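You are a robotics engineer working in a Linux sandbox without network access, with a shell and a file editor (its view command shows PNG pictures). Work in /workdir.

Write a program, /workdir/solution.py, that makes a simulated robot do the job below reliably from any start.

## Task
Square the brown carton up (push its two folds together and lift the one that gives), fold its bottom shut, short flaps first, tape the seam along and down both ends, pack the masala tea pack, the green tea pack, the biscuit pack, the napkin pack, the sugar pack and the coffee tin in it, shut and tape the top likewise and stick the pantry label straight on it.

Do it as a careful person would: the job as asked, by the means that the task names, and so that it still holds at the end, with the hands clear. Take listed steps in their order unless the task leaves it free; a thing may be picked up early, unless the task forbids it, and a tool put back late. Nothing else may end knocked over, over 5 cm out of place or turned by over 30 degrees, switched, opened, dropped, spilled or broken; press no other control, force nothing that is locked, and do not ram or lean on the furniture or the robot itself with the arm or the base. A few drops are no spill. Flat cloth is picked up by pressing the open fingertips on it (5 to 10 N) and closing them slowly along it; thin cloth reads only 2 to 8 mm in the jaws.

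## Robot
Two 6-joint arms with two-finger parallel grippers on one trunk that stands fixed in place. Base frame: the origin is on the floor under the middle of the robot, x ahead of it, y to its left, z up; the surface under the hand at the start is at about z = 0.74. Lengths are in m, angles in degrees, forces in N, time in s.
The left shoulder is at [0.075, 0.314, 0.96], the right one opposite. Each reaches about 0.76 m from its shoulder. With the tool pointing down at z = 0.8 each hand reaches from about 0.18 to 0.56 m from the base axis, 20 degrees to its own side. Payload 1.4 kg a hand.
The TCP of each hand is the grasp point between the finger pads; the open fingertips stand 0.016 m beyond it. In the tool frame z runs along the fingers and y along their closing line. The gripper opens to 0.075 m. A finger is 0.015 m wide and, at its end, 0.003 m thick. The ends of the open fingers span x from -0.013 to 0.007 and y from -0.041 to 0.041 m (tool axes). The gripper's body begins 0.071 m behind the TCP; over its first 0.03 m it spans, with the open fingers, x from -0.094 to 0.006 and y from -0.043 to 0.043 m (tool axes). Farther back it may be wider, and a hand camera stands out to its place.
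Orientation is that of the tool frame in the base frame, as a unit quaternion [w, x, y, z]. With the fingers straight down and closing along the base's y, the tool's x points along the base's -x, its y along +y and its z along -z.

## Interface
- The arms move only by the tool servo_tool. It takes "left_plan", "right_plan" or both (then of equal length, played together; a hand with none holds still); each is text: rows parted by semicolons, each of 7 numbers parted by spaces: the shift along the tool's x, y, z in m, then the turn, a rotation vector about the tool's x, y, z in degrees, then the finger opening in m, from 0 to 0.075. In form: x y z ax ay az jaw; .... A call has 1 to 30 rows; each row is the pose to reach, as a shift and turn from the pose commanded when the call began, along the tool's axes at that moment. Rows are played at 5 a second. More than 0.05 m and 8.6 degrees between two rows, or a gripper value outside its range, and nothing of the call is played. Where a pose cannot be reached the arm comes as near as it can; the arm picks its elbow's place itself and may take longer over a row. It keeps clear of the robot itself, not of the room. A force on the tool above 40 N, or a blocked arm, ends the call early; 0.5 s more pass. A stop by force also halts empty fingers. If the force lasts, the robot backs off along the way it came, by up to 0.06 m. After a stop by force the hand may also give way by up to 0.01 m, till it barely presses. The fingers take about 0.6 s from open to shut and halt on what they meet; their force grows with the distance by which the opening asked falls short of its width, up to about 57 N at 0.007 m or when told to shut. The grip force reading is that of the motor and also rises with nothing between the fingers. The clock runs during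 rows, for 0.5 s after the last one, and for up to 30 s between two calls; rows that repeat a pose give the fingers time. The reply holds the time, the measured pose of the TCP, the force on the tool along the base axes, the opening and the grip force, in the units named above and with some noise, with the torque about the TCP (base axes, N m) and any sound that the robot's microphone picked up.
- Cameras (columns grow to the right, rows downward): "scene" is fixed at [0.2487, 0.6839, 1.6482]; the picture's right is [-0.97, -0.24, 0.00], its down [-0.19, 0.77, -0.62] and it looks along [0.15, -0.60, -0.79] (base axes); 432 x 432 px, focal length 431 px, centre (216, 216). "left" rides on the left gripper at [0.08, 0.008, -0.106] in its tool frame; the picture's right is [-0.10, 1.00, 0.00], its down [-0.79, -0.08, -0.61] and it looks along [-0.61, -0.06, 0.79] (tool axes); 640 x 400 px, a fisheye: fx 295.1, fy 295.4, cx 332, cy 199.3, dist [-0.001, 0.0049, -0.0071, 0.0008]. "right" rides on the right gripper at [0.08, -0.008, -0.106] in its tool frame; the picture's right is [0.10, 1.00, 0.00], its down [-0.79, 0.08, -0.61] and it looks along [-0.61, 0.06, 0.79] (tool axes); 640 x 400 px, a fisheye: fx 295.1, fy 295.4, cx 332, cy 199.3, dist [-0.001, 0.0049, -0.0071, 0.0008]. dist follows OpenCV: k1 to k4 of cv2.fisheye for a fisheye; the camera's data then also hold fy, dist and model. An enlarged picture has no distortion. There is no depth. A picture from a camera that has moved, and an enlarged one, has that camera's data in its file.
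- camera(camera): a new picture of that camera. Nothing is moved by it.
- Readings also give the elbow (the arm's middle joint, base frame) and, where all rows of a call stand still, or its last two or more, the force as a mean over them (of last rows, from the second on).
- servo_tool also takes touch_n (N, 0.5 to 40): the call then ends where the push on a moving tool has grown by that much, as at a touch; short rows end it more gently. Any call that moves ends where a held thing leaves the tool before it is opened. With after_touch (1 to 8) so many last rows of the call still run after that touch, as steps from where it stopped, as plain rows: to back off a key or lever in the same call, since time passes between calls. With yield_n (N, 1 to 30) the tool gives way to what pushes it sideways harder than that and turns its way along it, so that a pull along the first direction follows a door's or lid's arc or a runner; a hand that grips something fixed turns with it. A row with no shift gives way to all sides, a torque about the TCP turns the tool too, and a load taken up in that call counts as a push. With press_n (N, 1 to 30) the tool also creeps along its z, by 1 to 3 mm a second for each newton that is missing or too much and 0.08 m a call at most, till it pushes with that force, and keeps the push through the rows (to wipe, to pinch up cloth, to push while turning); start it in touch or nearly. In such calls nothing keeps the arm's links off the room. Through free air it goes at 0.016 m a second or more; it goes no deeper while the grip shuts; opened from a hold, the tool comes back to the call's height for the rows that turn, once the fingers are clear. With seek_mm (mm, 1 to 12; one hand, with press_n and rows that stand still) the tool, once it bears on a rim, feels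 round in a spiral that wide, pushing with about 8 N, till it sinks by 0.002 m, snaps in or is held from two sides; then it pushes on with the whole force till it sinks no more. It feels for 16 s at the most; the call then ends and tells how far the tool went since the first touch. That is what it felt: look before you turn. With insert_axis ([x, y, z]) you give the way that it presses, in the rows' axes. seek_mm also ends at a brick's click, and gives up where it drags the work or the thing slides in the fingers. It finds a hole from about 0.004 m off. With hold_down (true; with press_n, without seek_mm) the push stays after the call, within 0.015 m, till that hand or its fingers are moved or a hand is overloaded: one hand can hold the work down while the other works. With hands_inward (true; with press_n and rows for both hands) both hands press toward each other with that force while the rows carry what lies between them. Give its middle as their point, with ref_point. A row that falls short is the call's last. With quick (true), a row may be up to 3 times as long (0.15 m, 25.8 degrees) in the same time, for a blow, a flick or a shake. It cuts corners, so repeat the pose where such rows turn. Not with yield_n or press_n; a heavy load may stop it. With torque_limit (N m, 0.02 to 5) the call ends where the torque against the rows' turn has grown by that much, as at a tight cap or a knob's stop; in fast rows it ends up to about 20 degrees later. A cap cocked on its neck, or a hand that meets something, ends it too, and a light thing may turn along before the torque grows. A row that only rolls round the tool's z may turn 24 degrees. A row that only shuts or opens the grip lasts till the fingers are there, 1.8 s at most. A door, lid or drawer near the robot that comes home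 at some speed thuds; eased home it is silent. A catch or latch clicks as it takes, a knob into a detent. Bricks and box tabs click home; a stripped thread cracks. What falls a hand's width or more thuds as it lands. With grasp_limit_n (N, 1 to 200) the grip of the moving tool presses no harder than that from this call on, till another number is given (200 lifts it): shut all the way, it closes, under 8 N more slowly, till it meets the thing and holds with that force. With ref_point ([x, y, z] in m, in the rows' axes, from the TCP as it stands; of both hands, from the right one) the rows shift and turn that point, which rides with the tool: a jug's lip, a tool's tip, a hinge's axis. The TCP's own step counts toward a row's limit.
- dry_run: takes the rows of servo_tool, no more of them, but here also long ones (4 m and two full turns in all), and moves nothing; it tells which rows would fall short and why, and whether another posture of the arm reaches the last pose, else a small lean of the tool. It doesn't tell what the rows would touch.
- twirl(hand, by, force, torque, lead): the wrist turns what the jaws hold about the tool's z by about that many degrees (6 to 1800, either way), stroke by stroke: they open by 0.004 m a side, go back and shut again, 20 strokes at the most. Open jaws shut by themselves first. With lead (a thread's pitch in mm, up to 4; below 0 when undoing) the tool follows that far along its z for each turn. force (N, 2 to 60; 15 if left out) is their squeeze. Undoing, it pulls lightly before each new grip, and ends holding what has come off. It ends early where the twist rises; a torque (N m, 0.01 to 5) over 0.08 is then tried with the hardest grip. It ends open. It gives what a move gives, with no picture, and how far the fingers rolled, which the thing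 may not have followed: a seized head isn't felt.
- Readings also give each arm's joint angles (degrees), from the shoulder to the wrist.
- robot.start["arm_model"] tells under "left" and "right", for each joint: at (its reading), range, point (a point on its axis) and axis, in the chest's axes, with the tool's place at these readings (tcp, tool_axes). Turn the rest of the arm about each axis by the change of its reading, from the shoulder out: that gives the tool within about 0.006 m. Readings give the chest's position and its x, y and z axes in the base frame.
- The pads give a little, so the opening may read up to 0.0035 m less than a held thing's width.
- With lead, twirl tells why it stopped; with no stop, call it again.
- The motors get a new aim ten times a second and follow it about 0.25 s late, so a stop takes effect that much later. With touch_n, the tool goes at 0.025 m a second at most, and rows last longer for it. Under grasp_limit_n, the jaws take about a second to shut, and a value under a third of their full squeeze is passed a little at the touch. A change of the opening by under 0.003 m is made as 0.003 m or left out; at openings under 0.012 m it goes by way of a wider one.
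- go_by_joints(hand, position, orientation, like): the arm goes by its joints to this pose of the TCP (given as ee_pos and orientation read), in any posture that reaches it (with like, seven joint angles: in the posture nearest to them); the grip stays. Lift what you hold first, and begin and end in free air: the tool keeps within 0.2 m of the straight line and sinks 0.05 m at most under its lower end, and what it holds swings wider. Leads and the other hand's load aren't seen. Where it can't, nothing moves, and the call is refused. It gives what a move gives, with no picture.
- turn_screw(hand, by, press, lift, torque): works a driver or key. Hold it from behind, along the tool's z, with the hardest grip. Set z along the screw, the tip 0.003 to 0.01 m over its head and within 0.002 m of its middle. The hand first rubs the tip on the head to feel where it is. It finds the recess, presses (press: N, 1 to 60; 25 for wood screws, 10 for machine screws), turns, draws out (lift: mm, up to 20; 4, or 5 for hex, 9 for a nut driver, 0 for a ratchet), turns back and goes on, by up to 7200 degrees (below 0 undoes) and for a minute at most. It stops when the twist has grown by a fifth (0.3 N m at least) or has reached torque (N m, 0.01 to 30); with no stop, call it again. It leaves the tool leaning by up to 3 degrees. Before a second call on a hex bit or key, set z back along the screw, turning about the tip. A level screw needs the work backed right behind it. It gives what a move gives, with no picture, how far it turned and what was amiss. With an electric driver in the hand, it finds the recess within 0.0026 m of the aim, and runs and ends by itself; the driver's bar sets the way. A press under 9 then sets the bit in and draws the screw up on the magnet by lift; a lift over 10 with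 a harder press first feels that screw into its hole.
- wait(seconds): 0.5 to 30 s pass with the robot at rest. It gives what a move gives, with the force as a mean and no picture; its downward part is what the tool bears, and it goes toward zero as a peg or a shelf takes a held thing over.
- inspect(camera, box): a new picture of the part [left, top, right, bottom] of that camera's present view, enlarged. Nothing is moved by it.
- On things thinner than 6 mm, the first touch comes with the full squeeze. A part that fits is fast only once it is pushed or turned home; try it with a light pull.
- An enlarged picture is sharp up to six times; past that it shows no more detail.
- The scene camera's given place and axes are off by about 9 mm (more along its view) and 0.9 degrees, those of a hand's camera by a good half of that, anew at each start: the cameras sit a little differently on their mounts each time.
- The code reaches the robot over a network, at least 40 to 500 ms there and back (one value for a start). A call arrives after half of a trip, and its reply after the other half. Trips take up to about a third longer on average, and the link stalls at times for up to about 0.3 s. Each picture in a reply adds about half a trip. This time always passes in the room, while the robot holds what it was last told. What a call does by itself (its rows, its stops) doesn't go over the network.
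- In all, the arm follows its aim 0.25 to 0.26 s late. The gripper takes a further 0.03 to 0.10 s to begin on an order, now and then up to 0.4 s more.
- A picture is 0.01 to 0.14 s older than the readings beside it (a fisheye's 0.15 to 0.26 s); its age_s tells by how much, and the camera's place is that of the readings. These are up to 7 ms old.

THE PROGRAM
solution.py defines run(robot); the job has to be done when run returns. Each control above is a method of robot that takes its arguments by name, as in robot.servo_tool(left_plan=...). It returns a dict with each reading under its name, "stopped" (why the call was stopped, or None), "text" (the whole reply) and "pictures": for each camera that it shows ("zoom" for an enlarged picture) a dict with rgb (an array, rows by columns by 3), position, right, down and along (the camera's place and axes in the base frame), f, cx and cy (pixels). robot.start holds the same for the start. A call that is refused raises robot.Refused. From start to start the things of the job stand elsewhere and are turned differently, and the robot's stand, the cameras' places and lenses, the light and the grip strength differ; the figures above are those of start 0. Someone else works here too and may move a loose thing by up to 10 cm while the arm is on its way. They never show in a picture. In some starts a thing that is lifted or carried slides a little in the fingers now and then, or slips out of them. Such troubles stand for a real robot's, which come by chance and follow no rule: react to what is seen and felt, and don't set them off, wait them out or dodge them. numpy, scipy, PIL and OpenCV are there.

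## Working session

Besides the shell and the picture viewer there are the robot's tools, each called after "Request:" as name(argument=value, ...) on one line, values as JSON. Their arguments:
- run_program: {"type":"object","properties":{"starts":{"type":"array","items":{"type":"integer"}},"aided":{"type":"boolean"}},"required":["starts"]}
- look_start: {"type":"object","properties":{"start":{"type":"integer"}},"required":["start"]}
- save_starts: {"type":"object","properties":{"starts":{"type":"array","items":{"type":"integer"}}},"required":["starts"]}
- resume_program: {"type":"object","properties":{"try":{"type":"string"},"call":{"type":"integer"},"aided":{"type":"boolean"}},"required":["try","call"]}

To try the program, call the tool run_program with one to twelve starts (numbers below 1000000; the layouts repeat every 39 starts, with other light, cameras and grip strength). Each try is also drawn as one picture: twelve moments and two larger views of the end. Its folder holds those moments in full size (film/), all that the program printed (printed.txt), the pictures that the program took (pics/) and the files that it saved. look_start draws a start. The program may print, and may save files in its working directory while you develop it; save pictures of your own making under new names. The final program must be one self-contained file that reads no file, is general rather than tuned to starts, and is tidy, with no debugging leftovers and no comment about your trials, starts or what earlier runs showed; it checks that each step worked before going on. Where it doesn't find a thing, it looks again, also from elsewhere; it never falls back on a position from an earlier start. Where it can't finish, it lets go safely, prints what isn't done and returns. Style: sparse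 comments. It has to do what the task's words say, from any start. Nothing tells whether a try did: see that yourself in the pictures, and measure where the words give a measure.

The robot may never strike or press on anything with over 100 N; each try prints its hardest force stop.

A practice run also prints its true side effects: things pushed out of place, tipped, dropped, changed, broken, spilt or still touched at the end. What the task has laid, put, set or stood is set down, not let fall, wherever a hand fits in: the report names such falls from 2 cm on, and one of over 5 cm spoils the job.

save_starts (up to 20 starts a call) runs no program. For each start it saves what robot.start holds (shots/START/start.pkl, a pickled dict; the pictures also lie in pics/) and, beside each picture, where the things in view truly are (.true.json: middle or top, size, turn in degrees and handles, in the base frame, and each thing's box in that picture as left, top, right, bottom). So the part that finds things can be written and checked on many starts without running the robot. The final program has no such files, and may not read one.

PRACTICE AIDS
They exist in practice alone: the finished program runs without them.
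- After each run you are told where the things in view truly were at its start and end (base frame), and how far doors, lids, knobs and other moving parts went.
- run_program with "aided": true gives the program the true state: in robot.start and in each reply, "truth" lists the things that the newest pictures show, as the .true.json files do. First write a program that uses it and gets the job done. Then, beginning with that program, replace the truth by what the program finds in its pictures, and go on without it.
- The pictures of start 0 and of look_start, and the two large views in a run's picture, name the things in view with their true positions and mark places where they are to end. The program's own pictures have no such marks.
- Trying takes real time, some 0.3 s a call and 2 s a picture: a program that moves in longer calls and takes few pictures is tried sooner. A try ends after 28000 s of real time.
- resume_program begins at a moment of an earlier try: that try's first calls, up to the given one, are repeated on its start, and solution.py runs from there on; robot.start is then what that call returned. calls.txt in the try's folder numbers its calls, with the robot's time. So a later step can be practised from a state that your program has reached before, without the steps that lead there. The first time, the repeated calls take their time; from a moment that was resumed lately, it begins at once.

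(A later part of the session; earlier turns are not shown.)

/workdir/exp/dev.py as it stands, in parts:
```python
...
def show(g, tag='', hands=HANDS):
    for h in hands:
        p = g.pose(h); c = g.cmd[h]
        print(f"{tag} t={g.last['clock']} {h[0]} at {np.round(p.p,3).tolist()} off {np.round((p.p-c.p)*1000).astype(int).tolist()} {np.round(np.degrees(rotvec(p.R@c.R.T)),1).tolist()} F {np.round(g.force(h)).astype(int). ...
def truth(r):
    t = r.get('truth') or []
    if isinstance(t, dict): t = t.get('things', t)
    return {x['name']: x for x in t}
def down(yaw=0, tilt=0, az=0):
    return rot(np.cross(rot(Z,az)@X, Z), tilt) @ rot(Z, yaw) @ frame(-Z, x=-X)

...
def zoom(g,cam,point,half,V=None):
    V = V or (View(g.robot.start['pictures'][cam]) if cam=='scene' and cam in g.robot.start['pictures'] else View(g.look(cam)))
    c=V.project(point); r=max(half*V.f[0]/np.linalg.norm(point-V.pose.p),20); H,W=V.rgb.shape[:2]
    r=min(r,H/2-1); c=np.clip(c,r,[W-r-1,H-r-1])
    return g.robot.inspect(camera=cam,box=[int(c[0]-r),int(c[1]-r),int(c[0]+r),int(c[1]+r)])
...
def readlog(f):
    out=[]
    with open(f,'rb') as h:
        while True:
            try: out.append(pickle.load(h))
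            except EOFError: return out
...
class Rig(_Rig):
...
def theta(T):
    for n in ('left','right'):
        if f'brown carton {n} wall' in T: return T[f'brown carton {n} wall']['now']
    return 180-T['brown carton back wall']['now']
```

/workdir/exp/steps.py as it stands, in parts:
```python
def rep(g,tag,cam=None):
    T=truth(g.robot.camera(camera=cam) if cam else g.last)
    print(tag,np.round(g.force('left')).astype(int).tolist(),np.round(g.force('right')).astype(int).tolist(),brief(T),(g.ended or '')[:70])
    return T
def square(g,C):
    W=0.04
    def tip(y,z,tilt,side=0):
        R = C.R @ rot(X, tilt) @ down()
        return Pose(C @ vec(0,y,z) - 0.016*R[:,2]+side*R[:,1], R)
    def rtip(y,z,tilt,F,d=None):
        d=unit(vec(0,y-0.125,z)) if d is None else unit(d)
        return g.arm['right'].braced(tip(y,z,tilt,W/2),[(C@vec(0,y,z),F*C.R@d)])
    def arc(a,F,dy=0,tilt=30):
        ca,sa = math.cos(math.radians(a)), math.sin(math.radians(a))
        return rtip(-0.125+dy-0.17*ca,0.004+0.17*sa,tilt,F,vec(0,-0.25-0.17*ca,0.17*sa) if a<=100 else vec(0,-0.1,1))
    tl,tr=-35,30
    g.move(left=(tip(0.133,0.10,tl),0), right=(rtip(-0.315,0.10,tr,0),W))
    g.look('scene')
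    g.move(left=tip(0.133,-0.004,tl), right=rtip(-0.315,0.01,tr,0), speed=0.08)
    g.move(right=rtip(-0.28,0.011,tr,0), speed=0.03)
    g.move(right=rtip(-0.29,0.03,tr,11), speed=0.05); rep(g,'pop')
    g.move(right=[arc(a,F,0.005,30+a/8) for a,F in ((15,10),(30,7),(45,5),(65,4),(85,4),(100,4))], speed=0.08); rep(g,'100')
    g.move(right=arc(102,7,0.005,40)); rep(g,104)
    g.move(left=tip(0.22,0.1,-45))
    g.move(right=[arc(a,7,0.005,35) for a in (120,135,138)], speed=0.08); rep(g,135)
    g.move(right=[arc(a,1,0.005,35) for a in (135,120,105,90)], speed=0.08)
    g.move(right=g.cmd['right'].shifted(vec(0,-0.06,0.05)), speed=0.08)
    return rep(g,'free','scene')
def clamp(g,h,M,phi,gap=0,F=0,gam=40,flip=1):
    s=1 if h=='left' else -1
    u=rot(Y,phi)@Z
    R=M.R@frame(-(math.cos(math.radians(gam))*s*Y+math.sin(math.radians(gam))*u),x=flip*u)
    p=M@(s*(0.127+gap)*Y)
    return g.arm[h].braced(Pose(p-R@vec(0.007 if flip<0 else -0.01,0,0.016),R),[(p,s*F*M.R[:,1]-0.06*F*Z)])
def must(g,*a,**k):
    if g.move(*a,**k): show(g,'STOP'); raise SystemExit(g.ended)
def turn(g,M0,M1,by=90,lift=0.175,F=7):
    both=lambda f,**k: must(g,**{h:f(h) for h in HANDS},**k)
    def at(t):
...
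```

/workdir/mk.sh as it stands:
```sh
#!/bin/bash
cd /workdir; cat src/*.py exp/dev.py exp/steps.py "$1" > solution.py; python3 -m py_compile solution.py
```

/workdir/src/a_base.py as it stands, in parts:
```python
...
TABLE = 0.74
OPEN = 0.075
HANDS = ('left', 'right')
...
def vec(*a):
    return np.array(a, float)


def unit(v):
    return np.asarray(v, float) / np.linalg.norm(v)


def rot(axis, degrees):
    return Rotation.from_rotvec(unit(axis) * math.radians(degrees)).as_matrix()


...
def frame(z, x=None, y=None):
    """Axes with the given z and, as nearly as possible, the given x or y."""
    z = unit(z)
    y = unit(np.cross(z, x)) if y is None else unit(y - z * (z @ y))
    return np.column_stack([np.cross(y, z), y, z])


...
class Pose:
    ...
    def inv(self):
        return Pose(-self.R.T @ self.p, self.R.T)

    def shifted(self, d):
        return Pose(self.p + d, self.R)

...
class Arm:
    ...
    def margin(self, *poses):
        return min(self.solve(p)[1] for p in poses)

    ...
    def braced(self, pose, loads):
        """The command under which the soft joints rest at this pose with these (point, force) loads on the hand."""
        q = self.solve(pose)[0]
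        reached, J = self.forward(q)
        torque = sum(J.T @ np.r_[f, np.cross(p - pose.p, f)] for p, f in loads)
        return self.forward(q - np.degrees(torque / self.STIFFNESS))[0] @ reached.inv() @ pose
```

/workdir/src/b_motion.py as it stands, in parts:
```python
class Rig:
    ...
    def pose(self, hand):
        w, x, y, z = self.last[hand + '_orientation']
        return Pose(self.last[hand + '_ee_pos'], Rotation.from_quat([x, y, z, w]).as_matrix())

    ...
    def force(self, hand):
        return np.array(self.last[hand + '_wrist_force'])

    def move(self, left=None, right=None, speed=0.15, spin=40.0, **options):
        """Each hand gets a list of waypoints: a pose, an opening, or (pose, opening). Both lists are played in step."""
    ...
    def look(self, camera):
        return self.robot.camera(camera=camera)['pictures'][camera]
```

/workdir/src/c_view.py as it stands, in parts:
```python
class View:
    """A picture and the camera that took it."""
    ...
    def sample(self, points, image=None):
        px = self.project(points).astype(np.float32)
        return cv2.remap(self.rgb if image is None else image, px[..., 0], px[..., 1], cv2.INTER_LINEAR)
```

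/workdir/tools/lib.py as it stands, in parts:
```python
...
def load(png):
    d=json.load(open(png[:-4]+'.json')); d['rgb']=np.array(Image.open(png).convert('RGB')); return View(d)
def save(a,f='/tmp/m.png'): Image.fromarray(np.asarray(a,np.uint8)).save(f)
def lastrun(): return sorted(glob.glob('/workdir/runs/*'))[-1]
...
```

```bash
cd /workdir; cat > exp/e7.py <<'E'
def run(robot):
    g = Rig(robot)
    c = truth(robot.start)['brown carton']
    C = Pose([*c['centre'][:2], TABLE], rot(Z, c['yaw']+90))
    g.look('scene')
    for name,pt in (('card',C@vec(0,-0.17,0.011)),('table',vec(0.5,-0.2,TABLE))):
        for R,jaw in ((down(),0),(down(),0.04),(rot(X,30)@down(),0),(rot(Y,-25)@down(),0),(rot(Y,20)@down(),0)):
            if name=='table' and (jaw or R[2,2]>-0.99): continue
            P=Pose(pt-0.016*R[:,2],R)
            cmd=lambda d,F: g.arm['right'].braced(P.shifted(d),[(pt+d,F*Z)])
            g.move(right=[(cmd(0.03*Z,0),jaw),cmd(0*Z,0),cmd(0*Z,7)],speed=0.1)
            p0=g.pose('right')@vec(0,0,0.016); c0=np.array(truth(g.last)['brown carton']['centre']); f0=g.force('right')
            g.move(right=cmd(-0.02*X,7),speed=0.03)
            p1=g.pose('right')@vec(0,0,0.016); c1=np.array(truth(g.last)['brown carton']['centre'])
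            print(name,np.round(R[:,2],2),jaw,'tip moved',((p1-p0)*1000).round(),'z',round(p0[2]-pt[2],4),'carton',((c1-c0)*1000).round(),f0.round(),g.force('right').round())
            g.move(right=[cmd(0*X,7),cmd(0.03*Z,0)],speed=0.05)
E
./mk.sh exp/e7.py
```

```text
(no output)
```

Request:
run_program(starts=[3], aided=true)

```text
start 3: the program ran to its end; ended at 39 s after 19 calls; force stops 0; side effects: none; picture: runs/026_start3/film.png
truly, at the start (base frame, m): brown carton middle [0.328, -0.017, 0.742], turned -93.0 degrees; masala tea pack middle [0.52, 0.28, 0.76], turned -1.0 degrees; brown carton inside top [0.284, -0.015, 0.828], turned -93.0 degrees; green tea pack middle [0.282, 0.382, 0.76], turned -158.0 degrees; biscuit pack middle [0.581, -0.032, 0.755], turned -87.0 degrees; napkin pack middle [0.407, 0.249, 0.753], turned 154.0 degrees; sugar pack middle [0.286, 0.231, 0.757], turned 143.0 degrees; coffee tin middle [0.544, 0.103, 0.76], turned 125.0 degrees; pantry label middle [0.687, -0.228, 0.815], turned -55.0 degrees; brown carton front bottom flap middle [0.235, -0.013, 0.742], turned to 0.0 degrees (shut 90.0, open 0.0); brown carton left bottom flap middle [0.24, 0.027, 0.749], turned to 0.0 degrees (shut 90.0, open 0.0); brown carton left wall middle [0.33, 0.023, 0.749], turned to 2.0 degrees (shut 90.0, open 0.0); brown carton back bottom flap middle [0.227, -0.183, 0.752], turned to 0.0 degrees (shut 90.0, open 0.0); brown carton back wall middle [0.321, -0.187, 0.752], turned to 178.0 degrees (shut 90.0, open 0.0); brown carton left top flap middle [0.42, 0.019, 0.749], turned to 0.0 degrees (shut 90.0, open 0.0); brown carton front top flap middle [0.422, -0.021, 0.742], turned to 0.0 degrees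 (shut 90.0, open 0.0)
truly, at the end (base frame, m): brown carton middle [0.329, -0.017, 0.742], turned -93.0 degrees; masala tea pack middle [0.52, 0.28, 0.76], turned -1.0 degrees; brown carton inside top [0.285, -0.015, 0.828], turned -93.0 degrees; green tea pack middle [0.282, 0.382, 0.76], turned -158.0 degrees; biscuit pack middle [0.581, -0.032, 0.755], turned -87.0 degrees; napkin pack middle [0.407, 0.249, 0.753], turned 154.0 degrees; sugar pack middle [0.286, 0.231, 0.757], turned 143.0 degrees; coffee tin middle [0.544, 0.103, 0.76], turned 125.0 degrees; pantry label middle [0.687, -0.228, 0.815], turned -55.0 degrees; brown carton back top flap middle [0.413, -0.192, 0.752], turned to 0.0 degrees (shut 90.0, open 0.0); brown carton right top flap middle [0.407, -0.232, 0.745], turned to 0.0 degrees (shut 90.0, open 0.0); brown carton back wall middle [0.32, -0.187, 0.752], turned to 178.0 degrees (shut 90.0, open 0.0); brown carton right wall middle [0.317, -0.227, 0.745], turned to 2.0 degrees (shut 90.0, open 0.0); red tape gun middle [0.445, -0.387, 0.769], turned 13.0 degrees; brown carton front top flap middle [0.423, -0.023, 0.742], turned to 0.0 degrees (shut 90.0, open 0.0); label feeder middle [0.709, -0.213, 0.777], turned -55.0 degrees
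truly, parts that move: brown carton front bottom flap turns from 90 (shut) to 0 (open) degrees: 0 at the start, 0 to 0 on the way, 0 at the end; brown carton left bottom flap turns from 90 (shut) to 0 (open) degrees: 0 at the start, 0 to 0 on the way, 0 at the end; brown carton left wall turns from 90 (shut) to 0 (open) degrees: 2 at the start, 2 to 2 on the way, 2 at the end; brown carton back bottom flap turns from 90 (shut) to 0 (open) degrees: 0 at the start, 0 to 0 on the way, 0 at the end; brown carton back wall turns from 90 (shut) to 0 (open) degrees: 178 at the start, 178 to 178 on the way, 178 at the end; brown carton left top flap turns from 90 (shut) to 0 (open) degrees: 0 at the start, 0 to 0 on the way, 0 at the end; brown carton front top flap turns from 90 (shut) to 0 (open) degrees: 0 at the start, 0 to 0 on the way, 0 at the end; brown carton right wall turns from 90 (shut) to 0 (open) degrees: 2 at the start, 2 to 2 on the way, 2 at the end
card [ 0.  0. -1.] 0 tip moved [-1.  1.  0.] z -0.0005 carton [0. 0. 0.] [-0.  0.  8.] [ 2. -0.  7.]
card [ 0.  0. -1.] 0.04 tip moved [-1.  1. -0.] z -0.0001 carton [0. 0. 0.] [1. 0. 7.] [ 4. -0.  7.]
card [ 0.    0.5  -0.87] 0 tip moved [-1.  0.  0.] z -0.0016 carton [0. 0. 0.] [1. 0. 7.] [ 2. -1.  6.]
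card [ 0.42  0.   -0.91] 0 tip moved [0. 0. 0.] z 0.0002 carton [0. 0. 0.] [-1. -1.  3.] [-0. -0.  2.]
card [-0.34  0.   -0.94] 0 tip moved [-2.  2. -0.] z 0.004 carton [0. 0. 0.] [ 1.  1. 10.] [ 6. -1. 12.]
table [ 0.  0. -1.] 0 tip moved [-1.  1.  0.] z -0.0011 carton [0. 0. 0.] [ 1.  1. 10.] [ 6. -0.  8.]
```

```bash
cd /workdir; sed -i 's/0.007 if flip<0 else -0.01/0.007 if flip>0 else -0.011/' exp/steps.py; cat > exp/e7.py <<'E'
def run(robot):
    g = Rig(robot)
    c = truth(robot.start)['brown carton']
    T=square(g,Pose([*c['centre'][:2], TABLE], rot(Z, c['yaw']+90)))
    c=T['brown carton']; C = Pose([*c['centre'][:2], TABLE], rot(Z, c['yaw']+90))
    M0=Pose(C@vec(0,-0.06*math.cos(math.radians(theta(T))),0.097),C.R)
    both=lambda f,**k: must(g,**{h:f(h) for h in HANDS},**k)
    A={'left':(-40,32,1),'right':(-45,32,1)}
    c=lambda h,M,gap=0,F=0: clamp(g,h,M,A[h][0],gap,F,*A[h][1:])
    up=lambda h:clamp(g,h,M0.shifted(0.13*Z),-20,0.1,0,60,A[h][2])
    def rp(tag):
        T=truth(g.last); print(tag,g.last['clock'],g.force('left').round(),g.force('right').round(),*[T[f'brown carton {h} wall']['centre'] for h in HANDS],*[g.pose(h).p.round(3) for h in HANDS])
    both(lambda h:[(up(h),OPEN),c(h,M0.shifted(0.05*Z),0.05),c(h,M0,0.03)])
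    g.look('left');g.look('right')
    for F in (2,4,8):
        both(lambda h:[c(h,M0),c(h,M0,0,F)],speed=0.04); rp('clamp')
        both(lambda h:[c(h,M0.shifted(0.02*X),0,F)],speed=0.03); rp('fwd')
        both(lambda h:[c(h,M0,0,F),c(h,M0.shifted(0.02*Z),0,F)],speed=0.03); rp('up')
        both(lambda h:[c(h,M0,0,F),c(h,M0,0.01)],speed=0.08)
E
./mk.sh exp/e7.py
```

```text
(no output)
```

Request:
run_program(starts=[42], aided=true)

```text
start 42: the program ran to its end; ended at 52 s after 27 calls; force stops 0; side effects: none; picture: runs/027_start42/film.png
truly, at the start (base frame, m): brown carton middle [0.328, -0.017, 0.742], turned -93.0 degrees; masala tea pack middle [0.519, 0.28, 0.76], turned -1.0 degrees; brown carton inside top [0.284, -0.015, 0.828], turned -93.0 degrees; green tea pack middle [0.282, 0.382, 0.76], turned -158.0 degrees; biscuit pack middle [0.582, -0.032, 0.755], turned -87.0 degrees; napkin pack middle [0.407, 0.25, 0.753], turned 154.0 degrees; sugar pack middle [0.286, 0.231, 0.757], turned 143.0 degrees; coffee tin middle [0.544, 0.103, 0.76], turned 125.0 degrees; pantry label middle [0.687, -0.228, 0.815], turned -55.0 degrees; brown carton back wall middle [0.321, -0.187, 0.752], turned to 178.0 degrees (shut 90.0, open 0.0); brown carton left wall middle [0.33, 0.023, 0.749], turned to 2.0 degrees (shut 90.0, open 0.0); brown carton front bottom flap middle [0.235, -0.013, 0.742], turned to 0.0 degrees (shut 90.0, open 0.0); brown carton front top flap middle [0.422, -0.021, 0.742], turned to 0.0 degrees (shut 90.0, open 0.0); brown carton back bottom flap middle [0.227, -0.182, 0.752], turned to 0.0 degrees (shut 90.0, open 0.0); brown carton left bottom flap middle [0.24, 0.027, 0.749], turned to 0.0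 degrees (shut 90.0, open 0.0); brown carton back top flap middle [0.414, -0.191, 0.752], turned to 0.0 degrees (shut 90.0, open 0.0)
truly, at the end (base frame, m): brown carton middle [0.328, -0.005, 0.742], turned -92.0 degrees; masala tea pack middle [0.519, 0.28, 0.76], turned -1.0 degrees; brown carton inside top [0.283, -0.004, 0.828], turned -92.0 degrees; green tea pack middle [0.282, 0.382, 0.76], turned -158.0 degrees; biscuit pack middle [0.582, -0.032, 0.755], turned -87.0 degrees; napkin pack middle [0.407, 0.25, 0.753], turned 154.0 degrees; sugar pack middle [0.286, 0.231, 0.757], turned 143.0 degrees; coffee tin middle [0.544, 0.103, 0.76], turned 125.0 degrees; pantry label middle [0.687, -0.228, 0.815], turned -55.0 degrees; brown carton back wall middle [0.321, -0.175, 0.752], turned to 178.0 degrees (shut 90.0, open 0.0); brown carton left wall middle [0.329, 0.035, 0.749], turned to 2.0 degrees (shut 90.0, open 0.0); brown carton back bottom flap middle [0.228, -0.171, 0.752], turned to 0.0 degrees (shut 90.0, open 0.0); brown carton left bottom flap middle [0.24, 0.038, 0.749], turned to 0.0 degrees (shut 90.0, open 0.0); brown carton left top flap middle [0.419, 0.031, 0.749], turned to 0.0 degrees (shut 90.0, open 0.0); brown carton back top flap middle [0.415, -0.179, 0.752], turned to 0.0 degrees (shut 90.0, open 0.0); brown carton front bottom flap middle [0.234, -0.002, 0.742], turned to 0.0 degrees (shut 90.0, open 0.0)
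truly, parts that move: brown carton back wall turns from 90 (shut) to 0 (open) degrees: 178 at the start, 178 to 178 on the way, 178 at the end; brown carton left wall turns from 90 (shut) to 0 (open) degrees: 2 at the start, 2 to 2 on the way, 2 at the end; brown carton front bottom flap turns from 90 (shut) to 0 (open) degrees: 0 at the start, 0 to 0 on the way, 0 at the end; brown carton front top flap turns from 90 (shut) to 0 (open) degrees: 0 at the start, 0 to 0 on the way, 0 at the end; brown carton back bottom flap turns from 90 (shut) to 0 (open) degrees: 0 at the start, 0 to 0 on the way, 0 at the end; brown carton left bottom flap turns from 90 (shut) to 0 (open) degrees: 0 at the start, 0 to 0 on the way, 0 at the end; brown carton back top flap turns from 90 (shut) to 0 (open) degrees: 0 at the start, 0 to 0 on the way, 0 at the end; brown carton right wall turns from 90 (shut) to 0 (open) degrees: 2 at the start, 2 to 2 on the way, 2 at the end
pop [-1, 0, 0] [2, -1, -2] C [0.328, -0.005, 0.742] y-92 t0 bbf=0 btf=0 bw=178 lbf=0 ltf=0 lw=2 rbf=-0 
100 [0, 0, 1] [0, -1, 1] C [0.328, -0.005, 0.742] y-92 t0 bbf=0 bw=178 fbf=0 ftf=0 lbf=0 ltf=0 lw=2 
104 [-1, 1, 1] [-1, -1, 1] C [0.328, -0.005, 0.742] y-92 t0 bbf=0 bw=178 fbf=0 ftf=0 lbf=0 ltf=0 lw=2 
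135 [0, -1, -1] [4, 1, 1] C [0.328, -0.005, 0.742] y-92 t0 bbf=0 bw=178 fbf=0 ftf=0 lbf=0 ltf=0 lw=2 
free [0, 0, -1] [-1, 0, 0] C [0.328, -0.005, 0.742] y-92 t0 bbf=0 btf=0 bw=178 lbf=0 ltf=0 lw=2 rw=2 
clamp 31.4 [ 1. -1. -3.] [ 1. -0. -3.] [0.329, 0.035, 0.749] [0.32, -0.215, 0.745] [0.326 0.076 0.84 ] [ 0.315 -0.207  0.839]
fwd 33.0 [-1. -1.  0.] [-1.  1.  2.] [0.329, 0.035, 0.749] [0.32, -0.215, 0.745] [0.346 0.075 0.843] [ 0.336 -0.206  0.842]
up 35.4 [ 1. -0. -2.] [ 1.  0. -1.] [0.329, 0.035, 0.749] [0.32, -0.215, 0.745] [0.328 0.076 0.861] [ 0.317 -0.206  0.859]
clamp 38.4 [ 0.  1. -1.] [ 0. -1.  2.] [0.329, 0.035, 0.749] [0.32, -0.215, 0.745] [0.326 0.074 0.842] [ 0.316 -0.206  0.842]
fwd 40.0 [-1. -1.  1.] [-0.  0.  1.] [0.329, 0.035, 0.749] [0.32, -0.215, 0.745] [0.345 0.072 0.844] [ 0.333 -0.204  0.843]
up 42.5 [ 1. -1. -2.] [ 0.  0. -2.] [0.329, 0.035, 0.749] [0.32, -0.215, 0.745] [0.325 0.075 0.862] [ 0.314 -0.204  0.86 ]
clamp 46.0 [-0.  0. -2.] [0. 1. 2.] [0.329, 0.035, 0.749] [0.32, -0.215, 0.745] [0.321 0.07  0.846] [ 0.311 -0.2    0.844]
fwd 47.6 [-2. -0.  2.] [-2.  0.  3.] [0.329, 0.035, 0.749] [0.32, -0.215, 0.745] [0.339 0.067 0.849] [ 0.328 -0.198  0.846]
up 50.1 [ 1. -2. -3.] [ 2. -2. -3.] [0.329, 0.035, 0.749] [0.32, -0.215, 0.745] [0.32  0.07  0.867] [ 0.31  -0.198  0.863]
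```

```bash
cd /workdir; python3 - <<'E'
s=open('exp/steps.py').read()
i=s.index('def square('); j=s.index('def clamp(')
s=s[:i]+'''def square(g,C):
    POKE=vec(-0.003,-OPEN/2,0.016)
    def stop(y,z,tilt=-35):
        R = C.R @ rot(X, tilt) @ down()
        return Pose(C @ vec(0,y,z) - 0.016*R[:,2], R)
    def poke(y,z,tilt=18,F=0,d=None):
        R = C.R @ rot(X, tilt) @ down(); p=C@vec(0,y,z)
        d=unit(vec(0,y-0.125,z) if d is None else d)
        return g.arm['right'].braced(Pose(p-R@POKE,R),[(p,F*C.R@d)])
    tip=lambda: C.inv()@(g.pose('right')@POKE)
    def arc(a,F,dy=0):
        ca,sa = math.cos(math.radians(a)), math.sin(math.radians(a))
        return poke(dy-0.17*ca,z0+0.004+0.17*sa,18+min(a,100)/5,F,vec(0,-0.25-0.17*ca,0.17*sa) if a<=100 else vec(0,-0.1,1))
    g.move(left=(stop(0.133,0.10),0), right=(poke(-0.315,0.10),OPEN))
    g.look('scene')
    g.move(left=stop(0.133,0.02), right=poke(-0.315,0.02))
    g.move(left=stop(0.133,-0.007), right=poke(-0.315,-0.007), speed=0.04)
    z0=tip()[2]-0.0008
    for h in (0.010,0.008,0.012,0.006):
        g.move(right=poke(-0.315,z0+h+0.002), speed=0.03); e=tip()[2]-z0-h
        g.move(right=poke(-0.262,z0+h+0.002-e), speed=0.04)
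        y0=tip()[1]; print('z0',z0,'e',e,'tip',tip(),g.force('right'))
        g.move(right=[poke(y0,z0+h+0.008,18,9),arc(12,13,y0+0.17),arc(30,11,y0+0.17),arc(45,7,y0+0.17)], speed=0.06); T=rep(g,'pop'); print(tip())
        if theta(T)>10: break
        g.move(right=[poke(y0,z0+h+0.008,18,2),poke(-0.315,z0+h+0.008)],speed=0.08)
    else: raise SystemExit
    dy=y0+0.17
    g.move(right=[arc(a,F,dy) for a,F in ((65,4),(85,4),(100,4),(102,7))], speed=0.08); rep(g,'100')
    g.move(left=stop(0.22,0.1,-45))
    g.move(right=[arc(a,7,dy) for a in (120,135,138)], speed=0.08); rep(g,135)
    g.move(right=[arc(a,1,dy) for a in (135,120,105,92)], speed=0.08)
    g.move(right=g.cmd['right'].shifted(vec(0,-0.03,0.06)), speed=0.08)
    return rep(g,'free','scene')
'''+s[j:]
open('exp/steps.py','w').write(s)
E
./mk.sh exp/e7.py
```

```text
(no output)
```

Request:
run_program(starts=[42], aided=true)

```text
start 42: the program ran to its end; ended at 53 s after 28 calls; force stops 0; side effects: st carton right bottom is still touched; picture: runs/028_start42/film.png
truly, at the start (base frame, m): brown carton middle [0.328, -0.017, 0.742], turned -93.0 degrees; masala tea pack middle [0.519, 0.28, 0.76], turned -1.0 degrees; brown carton inside top [0.284, -0.015, 0.828], turned -93.0 degrees; green tea pack middle [0.282, 0.382, 0.76], turned -158.0 degrees; biscuit pack middle [0.582, -0.032, 0.755], turned -87.0 degrees; napkin pack middle [0.407, 0.25, 0.753], turned 154.0 degrees; sugar pack middle [0.286, 0.231, 0.757], turned 143.0 degrees; coffee tin middle [0.544, 0.103, 0.76], turned 125.0 degrees; pantry label middle [0.687, -0.228, 0.815], turned -55.0 degrees; brown carton back wall middle [0.321, -0.187, 0.752], turned to 178.0 degrees (shut 90.0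, open 0.0); brown carton left wall middle [0.33, 0.023, 0.749], turned to 2.0 degrees (shut 90.0, open 0.0); brown carton front bottom flap middle [0.235, -0.013, 0.742], turned to 0.0 degrees (shut 90.0, open 0.0); brown carton front top flap middle [0.422, -0.021, 0.742], turned to 0.0 degrees (shut 90.0, open 0.0); brown carton back bottom flap middle [0.227, -0.182, 0.752], turned to 0.0 degrees (shut 90.0, open 0.0); brown carton left bottom flap middle [0.24, 0.027, 0.749], turned to 0.0 degrees (shut 90.0, open 0.0); brown carton back top flap middle [0.414, -0.191, 0.752], turned to 0.0 degrees (shut 90.0, open 0.0)
truly, at the end (base frame, m): masala tea pack middle [0.519, 0.28, 0.76], turned -1.0 degrees; biscuit pack middle [0.582, -0.032, 0.755], turned -87.0 degrees; napkin pack middle [0.407, 0.25, 0.753], turned 154.0 degrees; sugar pack middle [0.278, 0.216, 0.757], turned 125.0 degrees; coffee tin middle [0.544, 0.103, 0.76], turned 125.0 degrees; pantry label middle [0.687, -0.228, 0.815], turned -55.0 degrees; brown carton right wall middle [0.292, -0.16, 0.829], turned to 88.3 degrees (shut 90.0, open 0.0); brown carton left wall middle [0.312, 0.093, 0.829], turned to 88.3 degrees (shut 90.0, open 0.0); brown carton right top flap middle [0.382, -0.167, 0.828], turned to -0.0 degrees (shut 90.0, open 0.0); brown carton left top flap middle [0.402, 0.085, 0.829], turned to 1.5 degrees (shut 90.0, open 0.0); brown carton right bottom flap middle [0.203, -0.152, 0.828], turned to 0.5 degrees (shut 90.0, open 0.0); brown carton left bottom flap middle [0.223, 0.1, 0.829], turned to 0.0 degrees (shut 90.0, open 0.0); brown carton back wall middle [0.302, -0.036, 0.915], turned to 91.7 degrees (shut 90.0, open 0.0); brown carton back top flap middle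 [0.396, -0.043, 0.915], turned to 0.0 degrees (shut 90.0, open 0.0); brown carton back bottom flap middle [0.209, -0.028, 0.915], turned to 0.0 degrees (shut 90.0, open 0.0); brown carton front bottom flap middle [0.209, -0.024, 0.742], turned to 0.1 degrees (shut 90.0, open 0.0)
truly, parts that move: brown carton back wall turns from 90 (shut) to 0 (open) degrees: 178 at the start, 45 to 178 on the way, 91.7 at the end; brown carton left wall turns from 90 (shut) to 0 (open) degrees: 2 at the start, 2 to 135 on the way, 88.3 at the end; brown carton front bottom flap turns from 90 (shut) to 0 (open) degrees: 0 at the start, 0 to 0.1 on the way, 0.1 at the end; brown carton front top flap turns from 90 (shut) to 0 (open) degrees: 0 at the start, 0 to 0 on the way, 0 at the end; brown carton back bottom flap turns from 90 (shut) to 0 (open) degrees: 0 at the start, 0 to 0 on the way, 0 at the end; brown carton left bottom flap turns from 90 (shut) to 0 (open) degrees: 0 at the start, 0 to 0 on the way, 0 at the end; brown carton back top flap turns from 90 (shut) to 0 (open) degrees: 0 at the start, 0 to 0 on the way, 0 at the end; brown carton right wall turns from 90 (shut) to 0 (open) degrees: 2 at the start, 2 to 135 on the way, 88.3 at the end
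z0 -0.0002009900653748613 e 2.677045324403493e-06 tip [ 0.00271092 -0.28136596  0.01137433] [ 1.6 -5.3 -1. ]
pop [1, 3, 4] [-1, -5, 1] C [0.328, -0.002, 0.742] y-93 t0 bw=137 lbf=0 ltf=0 lw=43 rbf=-0 rtf=-0 rw=43 
[ 0.000803   -0.23298183  0.11960762]
100 [0, 3, 4] [0, -1, 7] C [0.328, -0.003, 0.743] y-93 t1 bbf=0 btf=0 bw=78 lbf=0 ltf=2 lw=102 rw=102 
135 [4, 4, -4] [-1, -8, 13] C [0.328, -0.015, 0.742] y-93 t0 bbf=0 btf=0 bw=45 lbf=0 ltf=1 lw=135 rw=135 
free [0, 0, -1] [-1, 1, -2] C [0.329, -0.014, 0.742] y-93 t0 bbf=0 btf=0 bw=105 lbf=-0 ltf=1 lw=75 rw=75 
clamp 32.5 [0. 3. 1.] [ 0. -3. -1.] [0.333, 0.1, 0.828] [0.345, -0.153, 0.828] [0.336 0.114 0.844] [ 0.317 -0.173  0.84 ]
fwd 34.1 [-1.  1.  2.] [-0. -2. -1.] [0.333, 0.099, 0.828] [0.345, -0.155, 0.828] [0.352 0.113 0.842] [ 0.338 -0.174  0.84 ]
up 36.5 [ 1.  1. -1.] [ 1. -1. -2.] [0.32, 0.101, 0.829] [0.328, -0.153, 0.828] [0.335 0.114 0.86 ] [ 0.318 -0.173  0.859]
clamp 39.3 [ 2.  3. -1.] [-1. -2.  0.] [0.319, 0.099, 0.829] [0.328, -0.155, 0.828] [0.334 0.112 0.843] [ 0.318 -0.174  0.84 ]
fwd 41.1 [-1.  1. -2.] [-1. -2.  1.] [0.32, 0.098, 0.829] [0.32, -0.156, 0.829] [0.354 0.111 0.842] [ 0.338 -0.173  0.842]
up 43.6 [-1.  3.  1.] [ 1. -2. -1.] [0.319, 0.099, 0.829] [0.316, -0.155, 0.829] [0.333 0.112 0.86 ] [ 0.319 -0.172  0.859]
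clamp 46.9 [1. 6. 1.] [-1. -6.  1.] [0.317, 0.1, 0.829] [0.309, -0.154, 0.829] [0.332 0.113 0.843] [ 0.316 -0.171  0.842]
fwd 48.5 [-1.  6.  1.] [-2. -6.  2.] [0.317, 0.099, 0.829] [0.308, -0.154, 0.829] [0.35  0.111 0.844] [ 0.334 -0.171  0.844]
up 50.9 [-0.  5. -2.] [ 2. -4. -3.] [0.313, 0.098, 0.829] [0.292, -0.154, 0.829] [0.332 0.112 0.862] [ 0.319 -0.171  0.862]
```

```bash
cd /workdir; cat > exp/e8.py <<'E'
def run(robot):
    g = Rig(robot)
    P=Pose([0.36,-0.10,0.95],down())
    def cam(pos,at):
        d=unit(at-pos); e=unit(np.cross(np.cross(d,Z),d))
        best=None
        for r in range(0,360,10):
            Rc=frame(d,y=rot(d,r)@-e); Ct=frame(vec(-0.61,-0.06,0.79),x=vec(-0.1,1,0))
            R=Rc@Ct.T; Q=Pose(pos-R@vec(0.08,0.008,-0.106),R)
            m=g.arm['left'].margin(Q)
            if best is None or m>best[0]: best=(m,Q)
        print(best[0]); return best[1]
    Q=cam(vec(0.36,0.22,1.05),vec(0.36,-0.1,1.04))
    g.move(left=Q,right=(P,OPEN)); V=View(g.look('left')); zoom(g,'left',P@vec(0,0,-0.1),0.2,V)
    g.move(right=Pose(P.p,down(90))); zoom(g,'left',P@vec(0,0,-0.1),0.2,V)
    g.move(right=[0.0,0.0,0.0]); zoom(g,'left',P@vec(0,0,-0.1),0.2,V)
    show(g)
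E
./mk.sh exp/e8.py
```

```text
(no output)
```

Request:
run_program(starts=[3])

```text
start 3: the program ran to its end; ended at 11 s after 7 calls; force stops 0; side effects: none; picture: runs/029_start3/film.png
truly, at the start (base frame, m): brown carton middle [0.328, -0.017, 0.742], turned -93.0 degrees; masala tea pack middle [0.52, 0.28, 0.76], turned -1.0 degrees; brown carton inside top [0.284, -0.015, 0.828], turned -93.0 degrees; green tea pack middle [0.282, 0.382, 0.76], turned -158.0 degrees; biscuit pack middle [0.581, -0.032, 0.755], turned -87.0 degrees; napkin pack middle [0.407, 0.249, 0.753], turned 154.0 degrees; sugar pack middle [0.286, 0.231, 0.757], turned 143.0 degrees; coffee tin middle [0.544, 0.103, 0.76], turned 125.0 degrees; pantry label middle [0.687, -0.228, 0.815], turned -55.0 degrees; brown carton front bottom flap middle [0.235, -0.013, 0.742], turned to 0.0 degrees (shut 90.0, open 0.0); brown carton left bottom flap middle [0.24, 0.027, 0.749], turned to 0.0 degrees (shut 90.0, open 0.0); brown carton left wall middle [0.33, 0.023, 0.749], turned to 2.0 degrees (shut 90.0, open 0.0); brown carton back bottom flap middle [0.227, -0.183, 0.752], turned to 0.0 degrees (shut 90.0, open 0.0); brown carton back wall middle [0.321, -0.187, 0.752], turned to 178.0 degrees (shut 90.0, open 0.0); brown carton left top flap middle [0.42, 0.019, 0.749], turned to 0.0 degrees (shut 90.0, open 0.0); brown carton front top flap middle [0.422, -0.021, 0.742], turned to 0.0 degrees (shut 90.0, open 0.0)
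truly, at the end (base frame, m): brown carton middle [0.328, -0.017, 0.742], turned -93.0 degrees; masala tea pack middle [0.52, 0.28, 0.76], turned -1.0 degrees; brown carton inside top [0.284, -0.015, 0.828], turned -93.0 degrees; green tea pack middle [0.282, 0.382, 0.76], turned -158.0 degrees; biscuit pack middle [0.581, -0.032, 0.755], turned -87.0 degrees; sugar pack middle [0.286, 0.231, 0.757], turned 143.0 degrees; coffee tin middle [0.544, 0.103, 0.76], turned 125.0 degrees; pantry label middle [0.687, -0.228, 0.815], turned -55.0 degrees; brown carton back wall middle [0.321, -0.187, 0.752], turned to 178.0 degrees (shut 90.0, open 0.0); brown carton back top flap middle [0.414, -0.191, 0.752], turned to 0.0 degrees (shut 90.0, open 0.0); brown carton front top flap middle [0.422, -0.021, 0.742], turned to 0.0 degrees (shut 90.0, open 0.0); brown carton left wall middle [0.33, 0.023, 0.749], turned to 2.0 degrees (shut 90.0, open 0.0); brown carton left top flap middle [0.42, 0.019, 0.749], turned to 0.0 degrees (shut 90.0, open 0.0); brown carton right wall middle [0.319, -0.227, 0.745], turned to 2.0 degrees (shut 90.0, open 0.0); brown carton right top flap middle [0.409, -0.231, 0.745], turned to -0.0 degrees (shut 90.0, open 0.0); brown carton back bottom flap middle [0.227, -0.183, 0.752], turned to 0.0 degrees (shut 90.0, open 0.0)
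truly, parts that move: brown carton front bottom flap turns from 90 (shut) to 0 (open) degrees: 0 at the start, 0 to 0 on the way, 0 at the end; brown carton left bottom flap turns from 90 (shut) to 0 (open) degrees: 0 at the start, 0 to 0 on the way, 0 at the end; brown carton left wall turns from 90 (shut) to 0 (open) degrees: 2 at the start, 2 to 2 on the way, 2 at the end; brown carton back bottom flap turns from 90 (shut) to 0 (open) degrees: 0 at the start, 0 to 0 on the way, 0 at the end; brown carton back wall turns from 90 (shut) to 0 (open) degrees: 178 at the start, 178 to 178 on the way, 178 at the end; brown carton left top flap turns from 90 (shut) to 0 (open) degrees: 0 at the start, 0 to 0 on the way, 0 at the end; brown carton front top flap turns from 90 (shut) to 0 (open) degrees: 0 at the start, 0 to 0 on the way, 0 at the end; brown carton back top flap turns from 90 (shut) to 0 (open) degrees: 0 at the start, 0 to 0 on the way, 0 at the end
53.45934265077109
 t=10.1 l at [0.361, 0.088, 1.046] off [0, 1, 2] [0.2, -0.1, 0.7] F [0, 0, 1] w 0.0749 q [26, -15, 117, 29, 56, -58] 
 t=10.1 r at [0.36, -0.101, 0.949] off [0, -1, -1] [-0.1, 0.2, -0.3] F [-1, 0, 0] w 0.0 q [39, 26, 80, 74, 90, -51]
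```

```bash
cd /workdir; python3 - <<'E'
exec(open('tools/lib.py').read())
d=lastrun(); fs=sorted(glob.glob(d+'/pics/*zoom*.png')); print(fs); log=readlog(d+'/log.pkl')
out=[]
for f,e,ax in zip(fs,log[-3:],(X,Y,Y)):
    r=e[1]; w,x,y,z=r['right_orientation']; P=Pose(r['right_ee_pos'],Rotation.from_quat([x,y,z,w]).as_matrix())
    V=load(f); a,b=np.meshgrid(np.arange(-.18,.18,.00075),np.arange(-.28,.04,.00075))
    im=V.sample(P@(a[...,None]*ax+b[...,None]*Z)); im=np.clip((im/255.)**0.6*255,0,255).astype(np.uint8).copy()
    for v in np.arange(-.15,.16,.05): cv2.line(im,(int((v+.18)/.00075),0),(int((v+.18)/.00075),430),(255,0,0) if abs(v)<1e-6 else (0,255,255),1)
    for v in np.arange(-.25,.01,.05): cv2.line(im,(0,int((v+.28)/.00075)),(480,int((v+.28)/.00075)),(255,0,0) if abs(v)<1e-6 else (0,255,255),1)
    out.append(im)
save(np.hstack(out))
E
```

```text
['/workdir/runs/029_start3/pics/003_zoom.png', '/workdir/runs/029_start3/pics/006_zoom.png', '/workdir/runs/029_start3/pics/008_zoom.png']
```

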